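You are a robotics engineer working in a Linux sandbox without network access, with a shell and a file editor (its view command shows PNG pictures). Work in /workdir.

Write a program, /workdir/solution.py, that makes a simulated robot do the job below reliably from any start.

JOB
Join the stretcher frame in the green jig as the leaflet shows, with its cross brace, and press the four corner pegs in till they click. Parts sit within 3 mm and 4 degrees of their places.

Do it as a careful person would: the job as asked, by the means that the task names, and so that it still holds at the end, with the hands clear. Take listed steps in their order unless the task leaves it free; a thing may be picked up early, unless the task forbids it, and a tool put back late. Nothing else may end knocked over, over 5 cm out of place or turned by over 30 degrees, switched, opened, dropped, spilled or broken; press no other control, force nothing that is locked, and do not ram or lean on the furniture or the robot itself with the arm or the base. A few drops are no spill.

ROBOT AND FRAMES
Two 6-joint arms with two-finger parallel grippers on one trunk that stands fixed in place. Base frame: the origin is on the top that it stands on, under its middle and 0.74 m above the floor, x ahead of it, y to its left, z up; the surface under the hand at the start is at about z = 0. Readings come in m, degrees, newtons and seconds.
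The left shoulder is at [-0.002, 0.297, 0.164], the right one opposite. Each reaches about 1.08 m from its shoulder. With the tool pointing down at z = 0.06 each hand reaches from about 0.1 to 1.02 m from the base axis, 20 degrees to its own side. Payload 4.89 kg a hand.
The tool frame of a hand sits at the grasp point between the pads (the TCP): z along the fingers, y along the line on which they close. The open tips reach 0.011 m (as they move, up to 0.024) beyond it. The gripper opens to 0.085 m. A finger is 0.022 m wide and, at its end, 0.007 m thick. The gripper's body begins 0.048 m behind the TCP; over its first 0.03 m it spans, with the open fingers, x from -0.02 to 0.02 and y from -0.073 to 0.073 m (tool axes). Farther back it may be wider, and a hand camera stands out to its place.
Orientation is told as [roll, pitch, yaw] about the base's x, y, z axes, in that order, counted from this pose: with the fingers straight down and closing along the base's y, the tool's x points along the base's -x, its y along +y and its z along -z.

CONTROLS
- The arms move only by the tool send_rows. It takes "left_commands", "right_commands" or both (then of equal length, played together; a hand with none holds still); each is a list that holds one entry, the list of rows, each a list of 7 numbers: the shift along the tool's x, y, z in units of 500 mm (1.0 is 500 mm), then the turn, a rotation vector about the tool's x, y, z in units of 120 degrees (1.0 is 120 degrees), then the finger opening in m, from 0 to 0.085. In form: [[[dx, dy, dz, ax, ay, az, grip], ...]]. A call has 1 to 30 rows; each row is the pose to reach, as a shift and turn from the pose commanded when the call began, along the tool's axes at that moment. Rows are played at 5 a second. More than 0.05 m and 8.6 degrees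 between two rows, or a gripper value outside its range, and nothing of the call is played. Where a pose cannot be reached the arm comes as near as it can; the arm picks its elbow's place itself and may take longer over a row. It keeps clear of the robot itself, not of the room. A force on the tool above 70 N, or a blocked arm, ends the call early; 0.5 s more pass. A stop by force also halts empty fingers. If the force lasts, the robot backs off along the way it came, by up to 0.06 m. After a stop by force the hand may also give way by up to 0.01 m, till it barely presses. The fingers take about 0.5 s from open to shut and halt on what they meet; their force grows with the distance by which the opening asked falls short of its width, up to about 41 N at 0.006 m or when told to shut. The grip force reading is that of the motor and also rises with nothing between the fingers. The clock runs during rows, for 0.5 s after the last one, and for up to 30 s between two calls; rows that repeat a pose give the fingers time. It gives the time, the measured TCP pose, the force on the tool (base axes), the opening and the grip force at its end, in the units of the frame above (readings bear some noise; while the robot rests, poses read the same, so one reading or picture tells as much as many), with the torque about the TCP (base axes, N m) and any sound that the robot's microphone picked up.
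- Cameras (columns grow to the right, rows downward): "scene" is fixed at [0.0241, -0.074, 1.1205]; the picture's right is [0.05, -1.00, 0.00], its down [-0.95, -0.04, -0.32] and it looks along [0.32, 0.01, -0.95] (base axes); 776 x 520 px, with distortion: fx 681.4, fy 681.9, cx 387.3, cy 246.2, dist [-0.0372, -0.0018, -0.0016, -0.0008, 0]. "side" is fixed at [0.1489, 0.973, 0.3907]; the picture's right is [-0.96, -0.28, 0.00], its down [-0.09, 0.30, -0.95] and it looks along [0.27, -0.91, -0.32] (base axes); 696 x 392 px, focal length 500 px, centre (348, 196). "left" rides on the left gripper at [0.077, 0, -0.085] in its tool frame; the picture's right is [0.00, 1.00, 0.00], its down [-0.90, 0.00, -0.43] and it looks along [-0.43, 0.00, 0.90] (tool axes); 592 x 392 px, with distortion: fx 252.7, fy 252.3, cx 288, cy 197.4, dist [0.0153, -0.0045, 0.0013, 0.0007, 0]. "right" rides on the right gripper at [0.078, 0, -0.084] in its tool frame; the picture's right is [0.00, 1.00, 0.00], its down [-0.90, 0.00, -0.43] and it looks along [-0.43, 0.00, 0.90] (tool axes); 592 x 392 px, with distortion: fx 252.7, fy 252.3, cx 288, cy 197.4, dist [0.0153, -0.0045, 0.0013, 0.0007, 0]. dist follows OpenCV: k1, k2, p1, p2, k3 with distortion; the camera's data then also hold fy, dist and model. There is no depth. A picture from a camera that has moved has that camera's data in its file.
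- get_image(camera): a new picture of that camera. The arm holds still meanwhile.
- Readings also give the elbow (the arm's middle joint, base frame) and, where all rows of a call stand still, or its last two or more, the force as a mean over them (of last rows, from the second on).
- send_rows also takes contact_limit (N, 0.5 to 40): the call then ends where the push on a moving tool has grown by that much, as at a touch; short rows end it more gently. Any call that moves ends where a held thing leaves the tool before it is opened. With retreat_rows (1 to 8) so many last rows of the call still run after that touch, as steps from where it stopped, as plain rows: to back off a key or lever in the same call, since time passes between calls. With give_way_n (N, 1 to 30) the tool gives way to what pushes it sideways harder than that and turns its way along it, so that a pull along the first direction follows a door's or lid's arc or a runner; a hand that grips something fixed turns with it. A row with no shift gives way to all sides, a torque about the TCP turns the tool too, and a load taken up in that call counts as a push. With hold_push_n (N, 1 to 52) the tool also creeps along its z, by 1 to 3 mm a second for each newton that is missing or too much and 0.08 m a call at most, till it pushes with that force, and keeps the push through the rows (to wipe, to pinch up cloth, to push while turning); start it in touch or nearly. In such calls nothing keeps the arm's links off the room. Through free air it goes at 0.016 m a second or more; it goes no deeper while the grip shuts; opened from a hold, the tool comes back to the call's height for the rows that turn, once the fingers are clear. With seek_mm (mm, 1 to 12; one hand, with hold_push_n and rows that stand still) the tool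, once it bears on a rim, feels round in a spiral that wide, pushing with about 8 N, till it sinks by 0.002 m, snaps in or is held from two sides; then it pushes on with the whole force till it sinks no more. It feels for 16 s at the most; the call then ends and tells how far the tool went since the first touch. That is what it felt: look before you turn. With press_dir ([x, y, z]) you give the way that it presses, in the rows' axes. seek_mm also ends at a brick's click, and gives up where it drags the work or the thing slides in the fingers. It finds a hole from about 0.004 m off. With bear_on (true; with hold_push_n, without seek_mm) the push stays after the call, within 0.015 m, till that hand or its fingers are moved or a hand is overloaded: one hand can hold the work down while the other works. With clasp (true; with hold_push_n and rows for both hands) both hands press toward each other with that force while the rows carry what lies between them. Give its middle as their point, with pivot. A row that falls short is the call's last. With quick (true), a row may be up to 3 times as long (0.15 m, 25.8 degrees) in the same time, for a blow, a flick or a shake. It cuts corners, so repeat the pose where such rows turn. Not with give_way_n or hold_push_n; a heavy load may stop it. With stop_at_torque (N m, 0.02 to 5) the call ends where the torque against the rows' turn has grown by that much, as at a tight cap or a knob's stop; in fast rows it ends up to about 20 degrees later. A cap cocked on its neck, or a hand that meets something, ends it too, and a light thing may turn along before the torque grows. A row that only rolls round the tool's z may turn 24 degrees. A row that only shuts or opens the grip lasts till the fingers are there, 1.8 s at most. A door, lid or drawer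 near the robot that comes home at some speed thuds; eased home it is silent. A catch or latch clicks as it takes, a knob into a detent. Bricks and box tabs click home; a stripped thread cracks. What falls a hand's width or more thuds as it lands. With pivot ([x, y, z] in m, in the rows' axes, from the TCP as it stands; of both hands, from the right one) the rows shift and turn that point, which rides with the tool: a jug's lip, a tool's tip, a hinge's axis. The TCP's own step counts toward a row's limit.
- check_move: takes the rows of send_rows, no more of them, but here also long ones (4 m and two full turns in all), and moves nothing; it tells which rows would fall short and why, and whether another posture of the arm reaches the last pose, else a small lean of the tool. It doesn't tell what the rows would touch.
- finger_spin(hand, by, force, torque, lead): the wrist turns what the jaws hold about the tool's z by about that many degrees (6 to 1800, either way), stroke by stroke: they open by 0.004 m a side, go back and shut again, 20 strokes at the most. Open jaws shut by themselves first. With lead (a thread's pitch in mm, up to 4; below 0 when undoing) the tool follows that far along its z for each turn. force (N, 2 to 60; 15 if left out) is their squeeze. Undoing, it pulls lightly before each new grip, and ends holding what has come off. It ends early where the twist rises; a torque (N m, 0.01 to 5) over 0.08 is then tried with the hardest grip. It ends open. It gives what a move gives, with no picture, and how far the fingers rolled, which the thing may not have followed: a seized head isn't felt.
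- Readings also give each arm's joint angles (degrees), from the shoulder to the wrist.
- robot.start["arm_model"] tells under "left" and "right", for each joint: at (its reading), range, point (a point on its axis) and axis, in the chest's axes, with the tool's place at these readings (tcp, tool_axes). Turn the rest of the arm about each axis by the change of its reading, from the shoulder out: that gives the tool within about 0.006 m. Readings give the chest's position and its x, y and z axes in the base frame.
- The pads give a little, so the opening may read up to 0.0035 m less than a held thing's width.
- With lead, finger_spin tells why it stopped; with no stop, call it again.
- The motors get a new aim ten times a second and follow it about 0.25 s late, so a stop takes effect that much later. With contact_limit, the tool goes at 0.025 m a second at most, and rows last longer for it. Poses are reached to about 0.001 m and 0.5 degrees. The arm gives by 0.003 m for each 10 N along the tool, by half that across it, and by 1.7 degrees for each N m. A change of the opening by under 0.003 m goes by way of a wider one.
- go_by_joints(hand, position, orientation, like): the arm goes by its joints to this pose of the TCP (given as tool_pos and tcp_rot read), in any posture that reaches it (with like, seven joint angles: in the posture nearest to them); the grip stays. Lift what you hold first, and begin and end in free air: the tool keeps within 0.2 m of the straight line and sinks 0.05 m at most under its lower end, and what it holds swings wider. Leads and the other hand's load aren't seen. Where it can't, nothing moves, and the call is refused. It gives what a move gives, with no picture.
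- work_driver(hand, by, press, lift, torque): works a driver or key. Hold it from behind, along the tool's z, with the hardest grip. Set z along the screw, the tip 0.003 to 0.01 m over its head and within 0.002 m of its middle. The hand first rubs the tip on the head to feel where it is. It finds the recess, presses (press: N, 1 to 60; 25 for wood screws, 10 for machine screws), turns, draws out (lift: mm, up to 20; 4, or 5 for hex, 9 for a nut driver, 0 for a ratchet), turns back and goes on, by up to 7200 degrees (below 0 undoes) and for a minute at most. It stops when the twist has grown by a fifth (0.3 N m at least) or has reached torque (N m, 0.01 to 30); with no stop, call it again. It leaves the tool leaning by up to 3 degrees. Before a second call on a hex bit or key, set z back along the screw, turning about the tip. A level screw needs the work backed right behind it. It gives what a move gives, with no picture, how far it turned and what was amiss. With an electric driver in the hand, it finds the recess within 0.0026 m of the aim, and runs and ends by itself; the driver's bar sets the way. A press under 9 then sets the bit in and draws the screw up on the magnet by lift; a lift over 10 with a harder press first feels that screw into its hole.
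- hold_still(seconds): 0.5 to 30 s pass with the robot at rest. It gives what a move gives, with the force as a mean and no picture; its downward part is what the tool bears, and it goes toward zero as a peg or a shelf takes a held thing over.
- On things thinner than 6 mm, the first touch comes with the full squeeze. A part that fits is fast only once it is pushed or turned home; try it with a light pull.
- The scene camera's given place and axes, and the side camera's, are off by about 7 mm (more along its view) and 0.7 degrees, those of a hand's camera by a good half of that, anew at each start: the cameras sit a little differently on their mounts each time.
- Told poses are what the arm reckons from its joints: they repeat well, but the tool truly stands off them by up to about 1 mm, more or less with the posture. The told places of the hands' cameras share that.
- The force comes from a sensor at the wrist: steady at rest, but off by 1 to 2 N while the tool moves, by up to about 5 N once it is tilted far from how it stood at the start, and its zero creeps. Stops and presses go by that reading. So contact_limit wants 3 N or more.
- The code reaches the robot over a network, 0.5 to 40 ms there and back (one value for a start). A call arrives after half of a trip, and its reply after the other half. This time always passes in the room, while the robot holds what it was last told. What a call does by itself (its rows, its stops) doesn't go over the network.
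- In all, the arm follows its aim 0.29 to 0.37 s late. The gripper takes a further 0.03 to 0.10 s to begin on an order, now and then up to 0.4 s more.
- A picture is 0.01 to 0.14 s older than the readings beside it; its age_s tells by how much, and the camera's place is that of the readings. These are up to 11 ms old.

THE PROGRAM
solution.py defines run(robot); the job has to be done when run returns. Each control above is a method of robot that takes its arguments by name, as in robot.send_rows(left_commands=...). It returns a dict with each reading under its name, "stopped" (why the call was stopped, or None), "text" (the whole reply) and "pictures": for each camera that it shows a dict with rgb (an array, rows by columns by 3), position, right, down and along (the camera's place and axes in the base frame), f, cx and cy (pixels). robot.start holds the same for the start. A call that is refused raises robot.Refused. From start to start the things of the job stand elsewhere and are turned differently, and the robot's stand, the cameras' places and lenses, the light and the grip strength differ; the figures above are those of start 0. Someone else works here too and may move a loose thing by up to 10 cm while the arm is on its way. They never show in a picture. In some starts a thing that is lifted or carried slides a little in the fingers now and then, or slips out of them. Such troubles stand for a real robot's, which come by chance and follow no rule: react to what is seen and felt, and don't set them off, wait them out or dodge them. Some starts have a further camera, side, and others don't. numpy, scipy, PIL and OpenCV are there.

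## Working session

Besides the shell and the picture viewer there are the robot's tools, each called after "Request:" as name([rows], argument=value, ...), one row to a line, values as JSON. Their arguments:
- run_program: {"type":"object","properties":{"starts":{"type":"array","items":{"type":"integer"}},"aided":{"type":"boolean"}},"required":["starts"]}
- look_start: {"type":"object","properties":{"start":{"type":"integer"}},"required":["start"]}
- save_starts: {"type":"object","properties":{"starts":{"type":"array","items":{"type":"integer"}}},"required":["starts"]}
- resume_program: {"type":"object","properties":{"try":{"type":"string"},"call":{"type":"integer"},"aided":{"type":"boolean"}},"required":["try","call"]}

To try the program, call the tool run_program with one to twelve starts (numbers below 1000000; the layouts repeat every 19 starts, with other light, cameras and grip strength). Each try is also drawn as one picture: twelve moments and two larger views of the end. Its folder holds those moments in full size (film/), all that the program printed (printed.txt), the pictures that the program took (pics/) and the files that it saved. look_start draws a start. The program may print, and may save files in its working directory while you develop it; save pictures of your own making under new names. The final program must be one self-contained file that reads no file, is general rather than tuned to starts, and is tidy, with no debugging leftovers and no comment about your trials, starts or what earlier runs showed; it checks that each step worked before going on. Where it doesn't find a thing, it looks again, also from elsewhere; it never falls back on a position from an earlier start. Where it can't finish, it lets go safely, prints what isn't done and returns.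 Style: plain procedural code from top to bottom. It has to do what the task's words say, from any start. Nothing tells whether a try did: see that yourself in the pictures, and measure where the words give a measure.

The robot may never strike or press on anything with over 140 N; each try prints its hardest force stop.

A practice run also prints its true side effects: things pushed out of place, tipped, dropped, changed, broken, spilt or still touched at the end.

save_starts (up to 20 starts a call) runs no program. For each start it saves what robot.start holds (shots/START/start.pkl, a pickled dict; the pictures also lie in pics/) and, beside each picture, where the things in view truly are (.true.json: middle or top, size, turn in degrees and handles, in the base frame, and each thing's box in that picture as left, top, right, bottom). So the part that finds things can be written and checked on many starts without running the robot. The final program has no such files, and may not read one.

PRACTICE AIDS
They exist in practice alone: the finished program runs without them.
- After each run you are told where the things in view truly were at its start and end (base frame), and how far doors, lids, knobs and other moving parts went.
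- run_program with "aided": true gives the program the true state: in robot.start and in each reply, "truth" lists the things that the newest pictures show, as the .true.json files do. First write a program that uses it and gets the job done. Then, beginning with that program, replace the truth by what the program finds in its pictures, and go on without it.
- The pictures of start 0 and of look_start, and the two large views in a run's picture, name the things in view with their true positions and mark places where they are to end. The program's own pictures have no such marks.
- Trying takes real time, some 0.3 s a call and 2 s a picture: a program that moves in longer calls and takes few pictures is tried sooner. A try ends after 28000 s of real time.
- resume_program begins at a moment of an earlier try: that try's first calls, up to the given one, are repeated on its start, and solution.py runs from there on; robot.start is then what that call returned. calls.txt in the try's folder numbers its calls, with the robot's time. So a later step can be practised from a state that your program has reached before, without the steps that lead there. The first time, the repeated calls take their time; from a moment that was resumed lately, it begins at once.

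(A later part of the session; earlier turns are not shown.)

```bash
cd /workdir && cat src/p1_shapes.py src/p2_*.py
```

```text
"""Joins the stretcher frame in its jig: long bars, cross brace, short bars, corner pegs.

Lengths are in metres and angles in degrees. A pose is a 4 x 4 matrix in the base frame,
unless it is said to be relative to something else. Parts are found by fitting the edges of
their shapes to the hand cameras' pictures.
"""
from itertools import product
from types import SimpleNamespace as Record

import cv2
import numpy as np
from scipy.spatial.transform import Rotation

HANDS = ("left", "right")
OTHER = {"left": "right", "right": "left"}


class Setback(Exception):
    """A step did not work out. It can be tried again after a new look."""


class NoWay(Setback):
    """An arm has no clear way to where it should go, and has not moved."""


# ---------------------------------------------------------------- poses

def pose(position=(0, 0, 0), rotation=np.eye(3)):
    matrix = np.eye(4)
    matrix[:3, :3], matrix[:3, 3] = rotation, position
    return matrix


def shift(x=0.0, y=0.0, z=0.0):
    return pose((x, y, z))


def turn(axis, degrees):
    i, j = {"x": (1, 2), "y": (2, 0), "z": (0, 1)}[axis]
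    matrix = np.eye(4)
    matrix[i, i] = matrix[j, j] = np.cos(np.radians(degrees))
    matrix[j, i] = np.sin(np.radians(degrees))
    matrix[i, j] = -matrix[j, i]
    return matrix


def from_twist(twist):
    return pose(twist[:3], Rotation.from_rotvec(twist[3:]).as_matrix())


def to_twist(matrix):
    return np.concatenate([matrix[:3, 3], Rotation.from_matrix(matrix[:3, :3]).as_rotvec()])


def inverse(matrix):
    return np.linalg.inv(matrix)


def apply(matrix, points):
    """The points moved by a pose, or by each of a stack of poses."""
    moved = np.asarray(points, float) @ np.swapaxes(matrix[..., :3, :3], -1, -2)
    return moved + (matrix[:3, 3] if matrix.ndim == 2 else matrix[..., None, :3, 3])


def dot(first, second):
    return np.einsum("...i,...i->...", first, second)


def length(vectors):
    return np.sqrt(dot(vectors, vectors))


def unit(vectors):
    return vectors / (length(vectors)[..., None] + 1e-12)


def heading(matrix):
    return np.degrees(np.arctan2(matrix[1, 0], matrix[0, 0]))


def apart(first, second):
    """Distance and angle between two poses."""
    twist = to_twist(inverse(first) @ second)
    return length(twist[:3]), np.degrees(length(twist[3:]))


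DOWN = turn("y", 180)


# ---------------------------------------------------------------- shapes
# A shape has boxes that fill it and edge samples: point, tangent, the normals of both faces, tone.

def box(x, y, z):
    """A box from its three ranges; a single number is a half width."""
    return np.transpose([sorted(r) if np.ndim(r) else (-r, r) for r in (x, y, z)])


def line_samples(start, end, face_a, face_b, spacing):
    start, end = np.array(start, float), np.array(end, float)
    count = max(1, round(length(end - start) / spacing))
    return [(start + (end - start) * (k + 0.6) / (count + 0.2), unit(end - start), face_a, face_b)
            for k in range(count)]


def prism_samples(profile, sides, spacing):
    """The convex edges of a counterclockwise (x, z) profile that is drawn out along y."""
    corners = np.array([(x, 0, z) for x, z in profile], float)
    runs = unit(np.roll(corners, -1, axis=0) - corners)
    faces = np.cross((0, 1, 0), runs)
    samples = []
    for k, corner in enumerate(corners):
        following = corners[(k + 1) % len(corners)]
        for y, outward in zip(sides, (-1, 1)):
            samples += line_samples(corner + (0, y, 0), following + (0, y, 0),
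                                    faces[k], (0, outward, 0), spacing)
        if runs[k - 1] @ faces[k] > 0:
            samples += line_samples(corner + (0, sides[0], 0), corner + (0, sides[1], 0),
                                    faces[k - 1], faces[k], spacing * 0.6)
    return samples


def box_samples(corners, spacing):
    (x0, y0, z0), (x1, y1, z1) = corners
    return prism_samples([(x0, z0), (x1, z0), (x1, z1), (x0, z1)], (y0, y1), spacing)


def radial(degrees):
    return np.array([np.cos(np.radians(degrees)), np.sin(np.radians(degrees)), 0.0])


def hole_samples(x, z, radius, up):
    return [((x, 0, z) + radius * radial(a), radial(a + 90), (0, 0, up), (0, 0, up))
            for a in range(0, 360, 45)]


def cylinder_samples(radius, low, high):
    samples = []
    for a in range(0, 360, 20):
        for z, up in ((low, -1), (high, 1)):
            samples.append((radius * radial(a) + (0, 0, z), radial(a + 90), radial(a), (0, 0, up)))
        samples += line_samples(radius * radial(a) + (0, 0, low), radius * radial(a) + (0, 0, high),
                                radial(a - 10), radial(a + 10), 0.003)
    return samples


def cylinder_boxes(radius, low, high):
    return [box(*(radius * radial(a)[:2]), (low, high)) for a in (20, 45, 70)]


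def surface_points(boxes, spacing):
    """Points that cover the faces of the boxes."""
    points = []
    for low, high in boxes:
        ticks = [np.linspace(a, b, int((b - a) / spacing) + 2) for a, b in zip(low, high)]
        grid = np.stack(np.meshgrid(*ticks), axis=-1).reshape(-1, 3)
        points.append(grid[(np.isclose(grid, low) | np.isclose(grid, high)).any(axis=1)])
    return np.concatenate(points)


def outline(samples, tone):
    """The samples, to be used only on the outline: that mix of red, green and blue is higher inside."""
    return [(*sample, tone) for sample in samples]


def make_shape(name, boxes, samples):
    boxes = np.array(boxes)
    bounds = np.array([boxes[:, 0].min(axis=0), boxes[:, 1].max(axis=0)])
    samples = np.array([(*sample, (0, 0, 0))[:5] for sample in samples], float)
    return Record(name=name, boxes=boxes, bounds=bounds, samples=samples, surface=surface_points(boxes, 0.008))


def bar_shape(name, half_length, half_width, lap_side, notch=0.0, hole=0.0):
    """A bar along x whose ends are cut to half its thickness on the side lap_side (+1: top)."""
    shoulder, h = half_length - LAP, BAR_HEIGHT / 2
    steps = [(half_length, 0), (shoulder, 0), (shoulder, h)]
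    if notch:
        steps += [(notch, h), (notch, 0)]
    profile = [(half_length, -h)] + steps + [(-x, z) for x, z in steps[::-1]] + [(-half_length, -h)]
    profile = [(x, z * lap_side) for x, z in profile[::lap_side]]
    samples = prism_samples(profile, (-half_width, half_width), 0.011)
    boxes = [box(half_length, half_width, (-h * lap_side, 0))]
    for end in (-1, 1):
        inner = notch if notch else -shoulder
        boxes.append(box((end * inner, end * shoulder), half_width, h))
        if hole:
            samples += hole_samples(end * (half_length - half_width), 0, hole, lap_side)
            samples += hole_samples(end * (half_length - half_width), -h * lap_side, hole, -lap_side)
    return make_shape(name, boxes, samples)


BAR_HEIGHT, LAP = 0.018, 0.0325
CORNER_X, CORNER_Y = 0.111, 0.0855
LONG_BAR = bar_shape("long bar", 0.127, 0.016, 1, notch=0.0117, hole=0.0042)
SHORT_BAR = bar_shape("short bar", 0.1015, 0.016, -1, hole=0.0045)
BRACE = bar_shape("cross brace", 0.1015, 0.011, -1)

# The peg's origin is under its head, and its z points from the shaft to the head.
HEAD_RADIUS, HEAD_HEIGHT, SHAFT_RADIUS, SHAFT_LENGTH = 0.008, 0.011, 0.004, 0.016
PEG = make_shape("peg", cylinder_boxes(0.0079, 0, HEAD_HEIGHT) + cylinder_boxes(0.0036, -SHAFT_LENGTH, 0),
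                 outline(cylinder_samples(0.0079, 0, 0.0106) + cylinder_samples(0.0036, -0.015, 0), (1, -1.8, 0)))

# The origins of jig and board are in the middle of their top faces.
BOARD_HEIGHT, PLATE_HEIGHT, BLOCK_HEIGHT = 0.014, 0.020, 0.0075
PLATE = box(0.1492, 0.1244, (-PLATE_HEIGHT, 0))
BLOCKS = [box((sx * x0, sx * x1), (sy * y0, sy * y1), (0, BLOCK_HEIGHT))
          for sx, sy in product((-1, 1), repeat=2)
          for x0, x1, y0, y1 in ((0.0681, 0.0901, 0.1021, 0.1151), (0.0681, 0.0901, 0.0564, 0.0689),
                                 (0.1278, 0.1406, 0.0739, 0.0971))]
JIG = make_shape("jig", [PLATE] + BLOCKS, outline(box_samples(PLATE, 0.02), (-1, 1, 0))
                 + outline([s for block in BLOCKS for s in box_samples(block, 0.01)], (1, -1.5, 0)))
SLAB, RACK = box(0.155, 0.4, (-BOARD_HEIGHT, 0)), box(0.1015, (-0.3747, -0.3487), (0, 0.018))
BOARD = make_shape("board", [SLAB, RACK], outline(box_samples(SLAB, 0.02), (-1, 0, 1)) + box_samples(RACK, 0.02))

# The leaflet's origin is in the middle of its lower edge, and its z runs up the leaning sheet.
SHEET, LEAFLET_LEAN = box((0, 0.003), 0.21, (0, 0.3)), 30.0
LEAFLET = make_shape("leaflet", [SHEET], outline(box_samples(SHEET, 0.02), (0, 0, 1)))


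WIDE_OPEN = 0.085


def fingertip_reach(opening):
    """How far the fingertips stand beyond the TCP; they swing on links as they open."""
    return 0.024 - 0.0572 + np.sqrt(0.0572 ** 2 - (opening / 2 - 0.006) ** 2)


def gripper_boxes(opening):
    """The fingers, their links and the gripper's body, in the tool's frame."""
    half, tip = opening / 2, fingertip_reach(opening)
    boxes = [box(0.021, 0.04, (-0.08, -0.048))]
    for side in (-1, 1):
        boxes += [box(half_x, (side * half, side * (half + thickness)), (tip - 0.04, tip - back))
                  for half_x, thickness, back in ((0.011, 0.0075, 0), (0.0075, 0.0145, 0.006), (0.008, 0.021, 0.014))]
        boxes += [box(0.02, (side * half * 0.6, side * (half + 0.032)), (tip - 0.06, tip - 0.036)),
                  box(0.02, (side * 0.01, side * (0.062 + half * 0.26)), (-0.09, tip - 0.055))]
    return np.array(boxes)


WRIST_AND_CAMERA = np.array([box(0.038, 0.038, (-0.16, -0.095)), box((0.03, 0.102), 0.022, (-0.122, -0.078))])


def box_distance(points, boxes):
    """Signed distance from each point to the nearest box."""
    nearest, columns = np.inf, np.moveaxis(points, -1, 0).copy()
    for low, high in boxes:
        beyond = np.array([np.maximum(a - column, column - b) for column, a, b in zip(columns, low, high)])
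        outside = np.sqrt(np.sum(np.maximum(beyond, 0) ** 2, axis=0))
        nearest = np.minimum(nearest, outside + np.minimum(beyond.max(axis=0), 0))
    return nearest


def rays_hit(points, target, boxes, behind=False):
    """Whether a box lies between each point and the target or, with behind, anywhere on that line."""
    starts, rays = points.T[:, None].copy(), (target - points).T[:, None].copy() + 1e-12
    first = (boxes[:, 0].T[..., None] + 0.0002 - starts) / rays
    second = (boxes[:, 1].T[..., None] - 0.0002 - starts) / rays
    enter, leave = np.minimum(first, second).max(axis=0), np.maximum(first, second).min(axis=0)
    return ((enter < leave) & (enter < 1) & (behind | (leave > 0))).any(axis=0)


def thing(shape, place):
    return Record(shape=shape, pose=place, tries=0)


def known_things(world, leave_out=None):
    """Everything that is known to lie on the table."""
    things = [world.board, world.jig, *world.joined, *world.loose]
    return [item for item in things if item is not leave_out]


def distance_to_things(points, things):
    """Distance from each point to the nearest of the things or to the table."""
    nearest = points[..., 2].copy()
    for item in things:
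        local = apply(inverse(item.pose), points)
        near = box_distance(local, item.shape.bounds[None]) < nearest
        nearest[near] = np.minimum(nearest[near], box_distance(local[near], item.shape.boxes))
    return nearest


# ---------------------------------------------------------------- the arms
# A posture is six joint angles: pan, shoulder, elbow and three of the wrist. The right arm is
# the mirror image of the left one.

ARM_BASE = np.array([0.06, 0.42, 0.1638])
UPPER_ARM, FOREARM, WRIST_OFFSET, WRIST_LINK, TOOL_LENGTH = 0.425, 0.392, 0.134, 0.1, 0.242
JOINT_LOW = np.array([-165, -90, 12, -62, 22, -170])
JOINT_HIGH = np.array([165, 105, 156, 268, 158, 170])
MIRROR = {"left": np.eye(4), "right": np.diag([1.0, -1.0, 1.0, 1.0])}
UP = np.array([0.0, 0.0, 1.0])
RESTING = np.array([-8.0, -12.0, 104.0, 92.0, 90.0, 0.0])
FOLDED = np.array([98.0, 2.0, 22.0, 24.0, 90.0, 0.0])
TRAVEL_HEIGHT = 0.068


def pan_axes(pan):
    """The level directions in which the arm reaches and in which its shoulder stands out."""
    sine, cosine, zero = np.sin(pan), np.cos(pan), np.zeros_like(pan)
    return np.stack([cosine, -sine, zero], axis=-1), np.stack([-sine, -cosine, zero], axis=-1)


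def arm_links(hand, postures):
    """For each posture: the tool's pose, and the links as (start, end, radius)."""
    pan, shoulder, elbow, bend, twist, roll = np.radians(np.atleast_2d(postures)).T[:, :, None]
    out, side = pan_axes(pan[:, 0])
    lean = shoulder + elbow - bend
    base = np.broadcast_to(ARM_BASE, out.shape)
    knee = base + UPPER_ARM * (np.sin(shoulder) * out + np.cos(shoulder) * UP)
    wrist = knee + FOREARM * (np.sin(shoulder + elbow) * out + np.cos(shoulder + elbow) * UP)
    link = np.cos(lean) * out - np.sin(lean) * UP
    z = np.cos(twist) * side - np.sin(twist) * (np.cos(lean) * UP + np.sin(lean) * out)
    x = np.sin(roll) * np.cross(z, link) - np.cos(roll) * link
    bend_point = wrist + WRIST_OFFSET * side
    twist_point = bend_point + WRIST_LINK * link
    tool = np.tile(np.eye(4), (len(out), 1, 1))
    tool[:, :3] = np.stack([x, np.cross(z, x), z, twist_point + TOOL_LENGTH * z], axis=-1)
    links = [(base - 0.13 * UP, base + 0.02 * UP, 0.07), (base, base + 0.145 * side, 0.062),
             (base + 0.138 * side, knee + 0.138 * side, 0.052),
             (knee + 0.015 * side, knee + 0.145 * side, 0.062),
             (knee + 0.007 * side, wrist + 0.007 * side, 0.046), (wrist - 0.008 * side, bend_point, 0.047),
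             (bend_point - 0.015 * link, twist_point, 0.045),
             (twist_point - 0.015 * z, twist_point + 0.15 * z, 0.042)]
    flip = np.diag(MIRROR[hand])[:3]
    return MIRROR[hand] @ tool @ MIRROR[hand], [(a * flip, b * flip, radius) for a, b, radius in links]


def postures_for(hand, tools):
    """The elbow-up posture for each pose of the tool; NaN where there is none within the limits."""
    tools = MIRROR[hand] @ np.reshape(tools, (-1, 4, 4)) @ MIRROR[hand]
    x, z = tools[:, :3, 0], tools[:, :3, 2]
    reach = tools[:, :3, 3] - TOOL_LENGTH * z - ARM_BASE
    with np.errstate(invalid="ignore"):
        pan = np.arctan2(-reach[:, 1], reach[:, 0]) - np.arcsin(WRIST_OFFSET / length(reach[:, :2]))
        out, side = pan_axes(pan)
        lean = np.arctan2(-dot(z, out), -z[:, 2])
        link = np.cos(lean)[:, None] * out - np.sin(lean)[:, None] * UP
        wrist = reach - WRIST_LINK * link
        far, high = dot(wrist, out), wrist[:, 2]
        elbow = np.arccos((far ** 2 + high ** 2 - UPPER_ARM ** 2 - FOREARM ** 2) / (2 * UPPER_ARM * FOREARM))
        shoulder = np.arctan2(far, high) - np.arctan2(FOREARM * np.sin(elbow), UPPER_ARM + FOREARM * np.cos(elbow))
        twist = np.arccos(dot(z, side))
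        roll = np.arctan2(np.sum(x * np.cross(z, link), axis=1), -dot(x, link))
    return np.degrees(np.stack([pan, shoulder, elbow, shoulder + elbow - lean, twist, roll], axis=1))


def arm_spheres(hand, postures, opening):
    """Spheres that cover the arm and its gripper: centres, radii and the number of each one's link."""
    tools, links = arm_links(hand, postures)
    centres, radii, numbers = [], [], []
    for number, (start, end, radius) in enumerate(links):
        count = int(length(end[0] - start[0]) / 0.045) + 2
        centres.append(start[:, None] + (end - start)[:, None] * np.linspace(0, 1, count)[:, None])
        radii += [radius] * count
        numbers += [number] * count
    half, tip = opening / 2, fingertip_reach(opening)
    gripper = [(0, 0, -0.068, 0.028), (0.045, 0, -0.11, 0.022), (0.083, 0, -0.098, 0.024)]
    for side in (-1, 1):
        gripper += [(0, side * (half + 0.004), tip - 0.010, 0.013), (0, side * (half + 0.008), tip - 0.03, 0.016),
                    (0, side * (half * 0.6 + 0.026), -0.05, 0.025)]
    centres.append(apply(tools, np.array(gripper)[:, :3]))
    radii += [sphere[3] for sphere in gripper]
    numbers += [len(links)] * len(gripper)
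    return np.concatenate(centres, axis=1), np.array(radii), np.array(numbers)


def sphere_gaps(centres, radii, other_centres, other_radii):
    squares = (dot(centres, centres)[..., :, None] + dot(other_centres, other_centres)[..., None, :]
               - 2 * centres @ np.swapaxes(other_centres, -1, -2))
    return (np.sqrt(np.maximum(squares, 0)) - radii[:, None] - other_radii).min(axis=(-1, -2))


def distance_to_room(world, points):
    """Distance from each point to the walls, the leaflet and the post between the arms."""
    walls = np.minimum(points[..., 1] - world.right_wall, world.far_wall - points[..., 0])
    leaflet = box_distance(apply(inverse(world.leaflet.pose), points), (SHEET + [(0, 0, 0), (0.2, 0, 0)])[None])
    foot = box_distance(points, box((-0.13, 0.07), 0.045, (0, 0.12))[None])
    pole = box_distance(apply(turn("y", 15), points), box((-0.07, 0.04), 0.03, (0, 1.2))[None])
    return np.minimum(np.minimum(walls, leaflet), np.minimum(foot, pole - np.clip(points[..., 2] * 0.1, 0, 0.035)))


def load_spheres(load, tools):
    """Spheres round a part whose pose is given in the tool's frame."""
    along = np.linspace(-1, 1, 9) * (load.shape.bounds[1, 0] - 0.008) if load.shape is not PEG else [0]
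    return apply(tools @ load.pose, [(x, 0, 0) for x in along]), np.full(len(along), 0.018)


def spare_room(world, hand, postures, other_posture=None, load=None, meeting=False):
    """For each posture, by how much the arm stays clear of the room and the robot beyond the margins.

    The things on the table are left to finger_room, and so is the other gripper when the hands meet.
    """
    postures, other, load = np.atleast_2d(postures), OTHER[hand], load or world.held[hand]
    valid = ~np.isnan(postures).any(axis=1)
    postures = np.where(valid[:, None], postures, RESTING)
    other_posture = posture(world, other) if other_posture is None else other_posture
    centres, radii, numbers = arm_spheres(hand, postures, 0.06)
    others, other_radii, other_numbers = arm_spheres(other, other_posture, 0.06)

    def links(first, last):
        chosen = (numbers >= first) & (numbers <= last)
        return centres[:, chosen], radii[chosen]

    other_arm = (others[:, other_numbers < 8], other_radii[other_numbers < 8]) if meeting else (others, other_radii)
    gaps = [(distance_to_room(world, links(2, 8)[0]) - links(2, 8)[1]).min(axis=1) - world.room_margin,
            (links(2, 7)[0][..., 2] - links(2, 7)[1]).min(axis=1) - 0.03,
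            sphere_gaps(*links(6, 8), *links(0, 2)) - 0.02,
            sphere_gaps(*links(8, 8), *links(4, 4)) - 0.02,
            sphere_gaps(*links(0, 7), others, other_radii) - 0.035,
            sphere_gaps(*links(8, 8), *other_arm) - 0.02,
            np.minimum(postures - JOINT_LOW, JOINT_HIGH - postures).min(axis=1) * 0.004]
    if load:
        spheres = load_spheres(load, arm_links(hand, postures)[0])
        gaps += [(distance_to_room(world, spheres[0]) - spheres[1]).min(axis=1),
                 sphere_gaps(*spheres, *links(0, 4)) - 0.005, sphere_gaps(*spheres, *other_arm) - 0.005]
    if world.held[other] and not meeting:
        gaps.append(sphere_gaps(centres, radii, *load_spheres(world.held[other], arm_links(other, other_posture)[0])) - 0.01)
    return np.where(valid, np.min(gaps, axis=0), -1.0)


def travel_room(world, hand, postures, other_posture=None):
    """Like spare_room, with the whole arm and its load kept above the things on the table."""
    centres, radii, numbers = arm_spheres(hand, postures, finger_gap(world, hand))
    low = (centres[:, numbers >= 2, 2] - radii[numbers >= 2]).min(axis=1)
    if world.held[hand]:
        low = np.minimum(low, load_spheres(world.held[hand], arm_links(hand, postures)[0])[0][..., 2].min(axis=1) - 0.016)
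    return np.minimum(spare_room(world, hand, postures, other_posture), low - TRAVEL_HEIGHT)


# ---------------------------------------------------------------- moving

def tool_pose(world, hand):
    rotation = Rotation.from_euler("xyz", world.readings[hand + "_tcp_rot"], degrees=True).as_matrix()
    return pose(world.readings[hand + "_tool_pos"], rotation) @ DOWN


def posture(world, hand):
    return postures_for(hand, tool_pose(world, hand))[0]


def finger_gap(world, hand):
    return world.readings[hand + "_finger_gap"]


def as_rows(world, hand, start, tools):
    """The command that leads through the poses. Its turns run on past half a turn without a jump."""
    rows, turned = [], np.zeros(3)
    for tool in tools:
        moved, short_way = np.split(to_twist(inverse(start) @ tool), 2)
        turned = min(short_way, short_way - 2 * np.pi * unit(short_way), key=lambda way: length(way - turned))
        rows.append([*(moved / 0.5).tolist(), *(np.degrees(turned) / 120).tolist(), world.opening[hand]])
    return {hand + "_commands": [rows]}


def play(world, hand, tools, **options):
    """Moves the tool through the poses and lets it settle. Tells whether it was stopped."""
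    start, tools = tool_pose(world, hand), list(tools) + [tools[-1]] * 2
    while tools:
        count = len(tools) if len(tools) <= 20 else 18
        world.readings = world.robot.send_rows(**as_rows(world, hand, start, tools[:count]), **options)
        world.heard += str(world.readings.get("heard", ""))
        start, tools = tools[count - 1], tools[count:]
        if "out of reach" in world.readings["text"]:
            raise Setback("the %s arm fell short" % hand)
        if world.readings["stopped"]:
            return True
    return False


def robot_agrees(world, hand, tools, then):
    """Whether the robot's own check finds that the tool can pass through the poses, and then through some more."""
    some = [tools[k] for k in np.unique(np.linspace(0, len(tools) - 1, 26).round().astype(int))]
    try:
        reply = world.robot.check_move(**as_rows(world, hand, tool_pose(world, hand), [*some, *then]))
    except world.robot.Refused:
        return True
    return "would fall short" not in reply["text"]


def poses_between(start, goal, step=0.044):
    distance, angle = apart(start, goal)
    count = int(max(distance / step, angle / 7.7)) + 1
    twist = to_twist(inverse(start) @ goal)
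    return [start @ from_twist(twist * k / count) for k in range(1, count + 1)]


def move_straight(world, hand, goal, step=0.04, **options):
    return play(world, hand, poses_between(tool_pose(world, hand), goal, step), **options)


def move_exactly(world, hand, goal):
    """A short straight move, corrected till the readings agree with the goal."""
    for _ in range(3):
        distance, angle = apart(tool_pose(world, hand), goal)
        if distance < 0.00025 and angle < 0.12:
            break
        if move_straight(world, hand, goal, step=0.02):
            raise Setback("a short move was stopped")


def set_opening(world, hand, opening):
    world.opening[hand] = float(opening)
    play(world, hand, [tool_pose(world, hand)])


def postures_along(waypoints):
    legs = [np.linspace(a, b, int(np.abs(b - a).max() / 2.5) + 2)[1:] for a, b in zip(waypoints, waypoints[1:])]
    return np.concatenate([waypoints[:1]] + legs)


def possible_routes(world, hand, start, goal):
    """The straight way between two postures, then ever wider detours."""
    yield np.array([start, goal])
    generator = np.random.default_rng(0)
    for spread, stops in ((6, 1), (15, 1), (15, 2), (30, 1), (30, 2), (45, 2), (45, 3)):
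        detours = generator.normal(0, spread, (80, stops + 2, 6)) * (1, 0.6, 1, 1, 0.4, 0.4)
        detours[:, :, 3] += detours[:, :, 1] + detours[:, :, 2] - 0.6 * detours[:, :, 3]
        detours[:, [0, -1]] = 0
        group = np.linspace(start, goal, stops + 2) + detours
        clear = (travel_room(world, hand, group[:, 1:-1].reshape(-1, 6)) > 0).reshape(len(group), -1).all(axis=1)
        yield from sorted(group[clear], key=lambda route: length(np.diff(route, axis=0)).sum())[:25]


def find_route(world, hand, goal, then=()):
    """Postures that lead to the goal posture clear of everything, or None."""
    start, refusals = posture(world, hand), 0
    at_ends = travel_room(world, hand, np.array([start, goal])) - 0.002
    for route in possible_routes(world, hand, start, goal):
        postures = postures_along(route)
        from_ends = np.abs(postures[:, None] - route[[0, -1]]).max(axis=2)
        needed = np.minimum(at_ends + from_ends * 0.0002, 0.012 * refusals - 0.002).min(axis=1)
        if refusals < 3 and (travel_room(world, hand, postures) >= needed).all():
            if robot_agrees(world, hand, arm_links(hand, postures)[0], then):
                return postures
            refusals += 1
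    return None


def follow_route(world, hand, postures):
    tools = arm_links(hand, postures)[0]
    kept = [tool_pose(world, hand)]
    for here, ahead in zip(tools, tools[1:]):
        distance, angle = apart(kept[-1], ahead)
        if distance > 0.043 or angle > 7.6:
            kept += poses_between(kept[-1], here)
    if play(world, hand, kept[1:] + poses_between(kept[-1], tools[-1])):
        world.room_margin += 0.01 * ("blocked" in world.readings["stopped"])
        raise Setback("the %s arm was stopped: %s" % (hand, world.readings["stopped"]))
    if apart(tool_pose(world, hand), tools[-1])[0] > 0.002:
        move_straight(world, hand, tools[-1])


def go_to_posture(world, hand, goal):
    route = find_route(world, hand, goal)
    if route is None:
        raise NoWay("there is no clear way for the %s arm" % hand)
    follow_route(world, hand, route)


def travel(world, hand, tool, then=()):
    """Takes the tool to a pose, after moving the other arm aside if it is in the way there or then."""
    postures = postures_for(hand, [tool, *then])
    choices = [(aside, spare_room(world, hand, postures, aside).min()) for aside in (None, RESTING, FOLDED)]
    enough = max(min(max(room for _, room in choices) - 0.001, 0.008), -0.01)
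    for aside in [aside for aside, room in choices if room >= enough]:
        if aside is not None:
            go_to_posture(world, OTHER[hand], aside)
        route = find_route(world, hand, postures[0], then)
        if route is not None:
            return follow_route(world, hand, route)
    raise NoWay("there is no clear way for the %s arm" % hand)
```

```bash
cd /workdir && cat src/p3_*.py src/p4_*.py
```

```text
# ---------------------------------------------------------------- pictures

def camera_pose(view):
    return view.pose @ view.mount.pose


def to_pixels(view, local):
    """The pixels of points that are given in the camera's frame."""
    depth = np.maximum(local[..., 2], 0.001)
    x, y = local[..., 0] / depth, local[..., 1] / depth
    k1, k2, p1, p2 = view.distortion
    square = np.minimum(x * x + y * y, 3)
    gain = 1 + square * (k1 + square * k2) + 2 * (p1 * np.clip(y, -2, 2) + p2 * np.clip(x, -2, 2))
    return np.stack([x * gain + p2 * square, y * gain + p1 * square], axis=-1) * view.focal + view.centre


def project(view, points):
    return to_pixels(view, apply(inverse(camera_pose(view)), points))


def read_at(image, pixels):
    """The image's values at the pixels; zero outside it."""
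    flat = np.clip(pixels, -9, 9000).astype(np.float32).reshape(-1, pixels.shape[-2], 2)
    return cv2.remap(image, flat, None, cv2.INTER_LINEAR).reshape(pixels.shape[:-1] + image.shape[2:])


def spheres_in_sight(eyes, points, centres, radii):
    """Whether a sphere lies between the eye and each point."""
    rays, offsets = points - eyes[..., None, :], centres - eyes[..., None, :]
    along = unit(rays) @ np.swapaxes(offsets, -1, -2)
    across = dot(offsets, offsets)[..., None, :] - along ** 2
    return ((across < radii ** 2) & (along > 0) & (along < length(rays)[..., None])).any(axis=-1)


def free_pixels(world, view):
    """1 where the robot does not hide the room from the camera or, if a part is held, what is close by."""
    rows, columns = view.rgb.shape[:2]
    grid = np.stack(np.meshgrid(np.arange(1.0, columns + 1, 3), np.arange(1.0, rows + 1, 3)), axis=-1)
    flat = cv2.undistortPoints(((grid - view.centre) / view.focal).reshape(-1, 1, 2), np.eye(3), view.distortion)
    far = np.insert(flat[:, 0], 2, 1.0, axis=1) * (0.17 if any(world.held.values()) else 2)
    hidden = np.zeros(len(far), bool)
    for hand in HANDS:
        centres, radii, numbers = arm_spheres(hand, posture(world, hand), finger_gap(world, hand))
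        if hand == view.camera or world.held[hand]:
            centres, radii = centres[:, numbers < 6], radii[numbers < 6]
        if hand == view.camera:
            hidden |= rays_hit(apply(view.mount.pose, far), view.mount.pose[:3, 3], gripper_boxes(finger_gap(world, hand)))
        hidden |= spheres_in_sight(camera_pose(view)[:3, 3], apply(camera_pose(view), far), centres[0], radii + 0.006)
    hidden = cv2.resize(hidden.reshape(grid.shape[:2]).astype(np.float32), None, fx=3, fy=3)[:rows, :columns]
    return cv2.erode((hidden < 0.5).astype(np.float32), np.ones((5, 5)), borderValue=0)


def carrier_pose(world, camera):
    return tool_pose(world, camera) if camera in HANDS else np.eye(4)


def told_mount(world, camera):
    """The camera's pose on what carries it, as the robot tells it at the start."""
    picture = world.robot.start["pictures"][camera]
    axes = Rotation.from_matrix(np.transpose([picture[key] for key in ("right", "down", "along")]))
    return Record(pose=inverse(carrier_pose(world, camera)) @ pose(picture["position"], axes.as_matrix()))


def make_view(world, camera, picture):
    view = Record(camera=camera, pose=carrier_pose(world, camera), mount=world.mounts[camera], edges=None,
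                  rgb=cv2.GaussianBlur(np.asarray(picture["rgb"], np.float32), (0, 0), 0.8),
                  focal=np.array([picture["f"], picture.get("fy", picture["f"])]),
                  centre=np.array([picture["cx"], picture["cy"]]),
                  distortion=np.array(picture.get("dist", [0.0] * 4)[:4], float))
    view.free = free_pixels(world, view)
    return view


def take_view(world, camera):
    return make_view(world, camera, world.robot.get_image(camera=camera)["pictures"][camera])


# ---------------------------------------------------------------- fitting shapes to edges

FIXED = 1e-7
ON_ITS_FACE = np.array([0.02, 0.02, FIXED, FIXED, FIXED, 0.1])
ANY_WAY = np.array([0.01, 0.01, 0.01, 0.2, 0.2, 0.2])


def facing_samples(samples, eyes):
    """Which edge samples can be seen from each eye, as far as the faces that meet there tell."""
    sight = unit(eyes[..., None, :] - samples[:, 0])
    first, second = dot(sight, samples[:, 2]), dot(sight, samples[:, 3])
    return np.where(samples[:, 4].any(axis=1), first * second < 0, np.maximum(first, second) > 0.2)


def visible_samples(view, item, others):
    samples, eye = item.shape.samples, camera_pose(view)[:3, 3]
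    local_eye = apply(inverse(item.pose), eye)
    samples = samples[facing_samples(samples, local_eye)]
    samples = samples[~rays_hit(samples[:, 0], local_eye, item.shape.boxes, behind=item.shape is PEG)]
    points = apply(item.pose, samples[:, 0])
    hidden = np.zeros(len(points), bool)
    for other in others:
        if other is not item:
            back = inverse(other.pose)
            hidden |= rays_hit(apply(back, points + 0.002 * unit(eye - points)), apply(back, eye), other.shape.boxes)
    samples, points = samples[~hidden], points[~hidden]
    return samples[read_at(view.free, project(view, points)) > 0.9] if len(samples) else samples


def match_edges(view, item, others, reach):
    """Looks, up to reach pixels to either side, for the edge that belongs to each visible sample."""
    samples = visible_samples(view, item, others)
    if not len(samples):
        return None
    pixels, ahead, outside = (project(view, apply(item.pose, samples[:, 0] + 0.0005 * step))
                              for step in (0, samples[:, 1], samples[:, 2] + samples[:, 3]))
    tangents = unit(ahead - pixels)
    normals = tangents[:, ::-1] * (1, -1)
    normals *= np.where(dot(normals, outside - pixels) < 0, -1, 1)[:, None]
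    steps = np.arange(-reach - 1.5, reach + 1.6, 0.5)
    lines = pixels[:, None] + steps[:, None] * normals[:, None]
    colours = np.mean([read_at(view.rgb, lines + side * tangents[:, None]) for side in (-1, 0, 1)], axis=0)
    falls, steps, tones = colours[:, :-4] - colours[:, 4:], steps[2:-2], samples[:, None, 4]
    strength = np.where(tones.any(axis=-1), dot(falls, tones), length(falls) / np.sqrt(3))
    strength *= (read_at(view.free, lines[:, 2:-2]) > 0.5) / (colours.mean(axis=(1, 2))[:, None] + 25)
    before, middle, after = strength[:, :-2], strength[:, 1:-1], strength[:, 2:]
    peaks = np.where((middle >= before) & (middle > after), np.maximum(middle, 0), 0)
    best = np.arange(len(peaks)), (np.sqrt(peaks) * np.exp(-(steps[1:-1] / reach) ** 2)).argmax(axis=1)
    bend = np.minimum(before[best] + after[best] - 2 * middle[best], -1e-9)
    offsets = steps[1:-1][best[1]] + np.clip(0.25 * (before[best] - after[best]) / bend, -0.25, 0.25)
    return Record(view=view, item=item, points=samples[:, 0], normals=normals, offsets=offsets,
                  targets=pixels + offsets[:, None] * normals, trust=np.clip((peaks[best] - 0.015) / 0.05, 0, 1))


def all_matches(views, items, others, reach):
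    matches = [match_edges(view, item, others, reach) for view in views for item in items]
    return [match for match in matches if match]


def edge_errors(matches):
    return np.concatenate([dot(project(m.view, apply(m.item.pose, m.points)) - m.targets, m.normals)
                           for m in matches])


def adjust(views, items, others, unknowns, reaches):
    """Changes the unknown poses till the items' edges lie on those in the views.

    Each unknown is a list of records whose poses move as one, and the likely size of their
    error along the first one's axes.
    """
    starts = [(group[0].pose, [inverse(group[0].pose) @ record.pose for record in group]) for group, _ in unknowns]
    spreads = np.concatenate([spread for _, spread in unknowns])
    free, change = np.flatnonzero(spreads > FIXED), np.zeros(len(spreads))

    def errors_after(trial):
        for (group, _), (start, offsets), twist in zip(unknowns, starts, trial.reshape(-1, 6)):
            for record, offset in zip(group, offsets):
                record.pose = start @ from_twist(twist) @ offset
        return edge_errors(matches)

    for reach in reaches:
        matches = all_matches(views, items, others, reach)
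        if not matches:
            return
        trust = np.concatenate([match.trust for match in matches])
        errors = errors_after(change)
        slopes = np.transpose([errors_after(change + nudge) - errors for nudge in 1e-6 * np.eye(len(change))[free]]) * 1e6
        step, noise = np.zeros(len(free)), reach / 4
        for _ in range(4):
            weighted = slopes.T * trust / (noise ** 2 + (errors + slopes @ step) ** 2) / 2
            step = -np.linalg.solve(weighted @ slopes + np.diag(spreads[free] ** -2),
                                    weighted @ errors + change[free] / spreads[free] ** 2)
        change[free] += step
        errors_after(change)


def agreement(views, item, others):
    """The share of the item's visible edge samples that lie on edges in the views, and their number."""
    matches = all_matches(views, [item], others, 2)
    hits = np.concatenate([m.trust * np.exp(-(m.offsets / 1.3) ** 4) for m in matches] + [[]])
    return hits.sum() / max(len(hits), 1), len(hits)


def refit(views, item, others, spread=ANY_WAY, reaches=(6, 4, 3, 2, 2)):
    adjust(views, [item], others, [([item], spread)], reaches)
    return agreement(views, item, others)


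# ---------------------------------------------------------------- the room, the jig and the cameras

MOUNT_SPREAD = np.array([0.005, 0.005, 0.005, 0.008, 0.008, 0.008])
POSE_SPREAD = np.array([0.0004, 0.0004, 0.0004, 0.001, 0.001, 0.001])
MAP_STEP = 0.005
MAP = np.stack(np.meshgrid(np.arange(-0.15, 0.95, MAP_STEP), np.arange(-0.9, 0.9, MAP_STEP), [0.0]), axis=-1)[:, :, 0]


def colour_map(views, height, more, less, limit):
    """Seen from above: up to 1 where one colour outweighs another by the limit, down to -1 where not."""
    total, count = 0, 0
    for view in views:
        pixels = project(view, MAP + (0, 0, height))
        colours, seen = np.log(read_at(view.rgb, pixels) + 10), read_at(view.free, pixels)
        total += seen * np.clip((colours[..., more] - colours[..., less] - limit) * 12, -1, 1)
        count += seen
    return total / np.maximum(count, 1)


def best_rectangle(evidence, half_sizes, rim, headings, allowed=True):
    """The pose of the rectangle with the most evidence in it and the least in the rim round it."""
    ticks = np.arange(-90, 91) * MAP_STEP
    offsets = np.stack(np.meshgrid(ticks, ticks, [0.0]), axis=-1)[:, :, 0]
    best = -np.inf, None
    for angle in headings:
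        local = np.abs(apply(turn("z", -angle), offsets))[..., :2]
        kernel = 2.0 * (local < half_sizes).all(axis=-1) - (local < np.add(half_sizes, rim)).all(axis=-1)
        sums = np.where(allowed, cv2.filter2D(evidence.astype(float), -1, kernel, borderType=cv2.BORDER_CONSTANT), -np.inf)
        if sums.max() > best[0]:
            best = sums.max(), pose(MAP.reshape(-1, 3)[sums.argmax()]) @ turn("z", angle)
    return best[1]


def find_jig(views):
    height = BOARD_HEIGHT + PLATE_HEIGHT
    green = colour_map(views, height, 1, 0, 0.1)
    return thing(JIG, shift(z=height) @ best_rectangle(green, PLATE[1, :2], 0.02, range(0, 180, 3)))


def find_room(world, views):
    """Finds the board under the jig, the leaflet behind it and the walls at the table's edges."""
    wood = colour_map(views, 0.005, 0, 2, 0.48)
    grey = cv2.morphologyEx(-wood, cv2.MORPH_CLOSE, np.ones((9, 9)))
    near_jig = length(MAP - world.jig.pose[:3, 3]) < 0.25
    slab = best_rectangle(grey, SLAB[1, :2], 0.03, range(-12, 13, 2), near_jig)
    world.board = thing(BOARD, shift(z=BOARD_HEIGHT) @ slab)
    refit(views, world.board, [world.jig], ON_ITS_FACE, (8, 5, 3, 2))

    ahead, aside, _ = apply(inverse(world.board.pose), MAP).transpose(2, 0, 1)
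    behind = ahead - SLAB[1, 0]
    strip = best_rectangle(np.where(behind > 0.005, -wood, 0) * np.exp(-5 * behind), (0.02, SHEET[1, 1]), (0, 0.06),
                           [heading(world.board.pose)], (behind > 0.03) & (behind < 0.12) & (np.abs(aside) < 0.3))
    world.leaflet = thing(LEAFLET, strip @ shift(x=-0.02) @ turn("y", LEAFLET_LEAN))
    refit(views, world.leaflet, [world.board, world.jig], np.array([0.005, 0.01, 0.005, 0.01, 0.01, 0.02]))

    beside_leaflet = np.abs(MAP[..., 1] - strip[1, 3]) > SHEET[1, 1] + 0.07
    to_the_right = np.where((aside < -SLAB[1, 1]) & (np.abs(ahead) < 0.3), wood, 0).sum(axis=1)
    to_the_back = np.where((behind > 0) & (np.abs(aside) < 0.55) & beside_leaflet, wood, 0).sum(axis=0)
    world.right_wall = MAP[::-1, 0, 1][np.cumsum(to_the_right[::-1]).argmax()] - 0.008
    world.far_wall = MAP[0, :, 0][np.cumsum(to_the_back).argmax()] + 0.01


VIEW_TURNS = np.array([turn("z", yaw) @ turn("y", pitch) @ turn("x", roll) @ DOWN for yaw, pitch, roll in
                       product(range(0, 360, 15), (-30, -15, 0, 15, 30, 45), (-25, 0, 25))])


def viewpoints(world, hand, points, distance, earlier):
    """Poses of the tool from which its camera sees the points, each with its worth."""
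    mount = world.mounts[hand].pose
    aim = apply(mount, distance * unit(np.array([0, -0.27, 1])))
    tools = pose(points.mean(axis=0)) @ VIEW_TURNS @ pose(-aim)
    postures = postures_for(hand, tools)
    tools, postures = (each[~np.isnan(postures).any(axis=1)] for each in (tools, postures))
    if not len(tools):
        return []
    cameras = tools @ mount
    x, y, z = apply(inverse(cameras), points).transpose(2, 0, 1)
    centres, radii, numbers = arm_spheres(hand, postures, WIDE_OPEN)
    seen = (np.abs(x) < 1.05 * z) & (y > -0.7 * z) & (y < 0.1 * z)
    seen &= ~spheres_in_sight(cameras[:, :3, 3], points, centres[:, numbers < 6], radii[numbers < 6])
    sight = unit(cameras[:, None, :3, 3] - points)
    gain, turned = np.ones(seen.shape), np.ones(len(tools))
    for view in earlier:
        change = length(sight - unit(camera_pose(view)[:3, 3] - points))
        gain = np.minimum(gain, np.where(read_at(view.free, project(view, points)) > 0.5, change, 1).clip(max=1))
        turned = np.minimum(turned, length(cameras[:, :3, 0] - camera_pose(view)[:3, 0]) / 1.4)
    gain = np.minimum(gain, 0.6) + 0.4 * (gain == 1)
    effort = np.abs(postures - posture(world, hand)) @ (1, 1, 1, 0.5, 0.5, 0.2)
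    worth = (seen * gain * np.minimum(sight[..., 2] + 0.15, 1)).mean(axis=1) + 0.15 * turned - 0.0005 * effort
    worth -= 0.25 * (travel_room(world, hand, postures, RESTING) < 0.004)
    usable = (travel_room(world, hand, postures, FOLDED) > 0.004) & (tools[:, 0, 3] > 0.08)
    return [(value, hand, tool) for value, tool in zip(worth[usable], tools[usable])]


def look_at(world, points, distance, earlier=(), hands=HANDS):
    """A picture that shows many of the points, and from another side than the earlier ones."""
    options = [(value - 0.3 * extra, hand, tool) for hand in hands if not world.held[hand] for extra in (0, 0.07, 0.15)
               for value, _, tool in viewpoints(world, hand, points, distance + extra, earlier)]
    for _, hand, tool in sorted(options, key=lambda option: -option[0])[:60:4]:
        try:
            travel(world, hand, tool)
        except NoWay:
            continue
        if world.opening[hand] < WIDE_OPEN:
            set_opening(world, hand, WIDE_OPEN)
        return take_view(world, hand)
    raise Setback("no camera gets a view of that place")


def patch(centre, half_x, half_y):
    """A grid of points round the origin of a pose."""
    return apply(centre, [(x, y, 0) for x in np.linspace(-half_x, half_x, 6) for y in np.linspace(-half_y, half_y, 6)])


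def calibrate(world, hand):
    """Finds how the hand's camera sits on its mount, from pictures of the jig."""
    told, views = world.mounts[hand].pose, []
    for distance in (0.3, 0.2, 0.24, 0.16, 0.2, 0.28, 0.18, 0.24):
        views.append(look_at(world, patch(world.jig.pose, 0.14, 0.115), distance, views, [hand]))
        if agreement(views[-1:], world.jig, [])[0] < 0.3 and len(views) in (1, 5):
            views, world.jig = views[-1:], find_jig(views[-1:])
        world.mounts[hand].pose = told
        adjust(views, [world.jig], [], [([world.jig], ON_ITS_FACE), ([world.mounts[hand]], MOUNT_SPREAD)],
               (20, 14, 9, 6, 4, 3, 2, 2))
        if len(views) >= 4 and min(agreement([view], world.jig, [])[0] for view in views) > 0.55:
            return views
    raise Setback("the %s camera does not show the jig clearly" % hand)


def learn_the_room(world):
    """Finds the fixed things roughly, calibrates the cameras, and finds them again more exactly."""
    overview, mount = [take_view(world, "scene")], world.mounts["scene"]
    world.jig = find_jig(overview)
    find_room(world, overview)
    views = calibrate(world, "left") + calibrate(world, "right")
    overview.append(take_view(world, "scene"))
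    mount.pose = world.jig.pose @ inverse(nearest_turn(find_jig(overview).pose, world.jig.pose)) @ mount.pose
    adjust(overview, [world.jig], [], [([mount], MOUNT_SPREAD * 2)], (6, 4, 3, 2))
    find_room(world, overview)
    world.room_margin -= 0.02
    return views + overview[1:]


def refine_cameras(world, views):
    """Fits mounts, jig and board to all the views, allowing for the arms' small errors of pose."""
    unknowns = [([item], ON_ITS_FACE) for item in (world.jig, world.board)]
    unknowns += [([world.mounts[camera]], MOUNT_SPREAD) for camera in (*HANDS, "scene")]
    unknowns += [([view], POSE_SPREAD) for view in views if view.camera in HANDS]
    adjust(views, [world.jig, world.board], [world.jig] + world.loose, unknowns, (6, 3, 2))


def nearest_turn(place, like):
    """The pose, or the same turned half round, whichever is more like the other."""
    return place if place[:3, 0] @ like[:3, 0] > 0 else place @ turn("z", 180)
```

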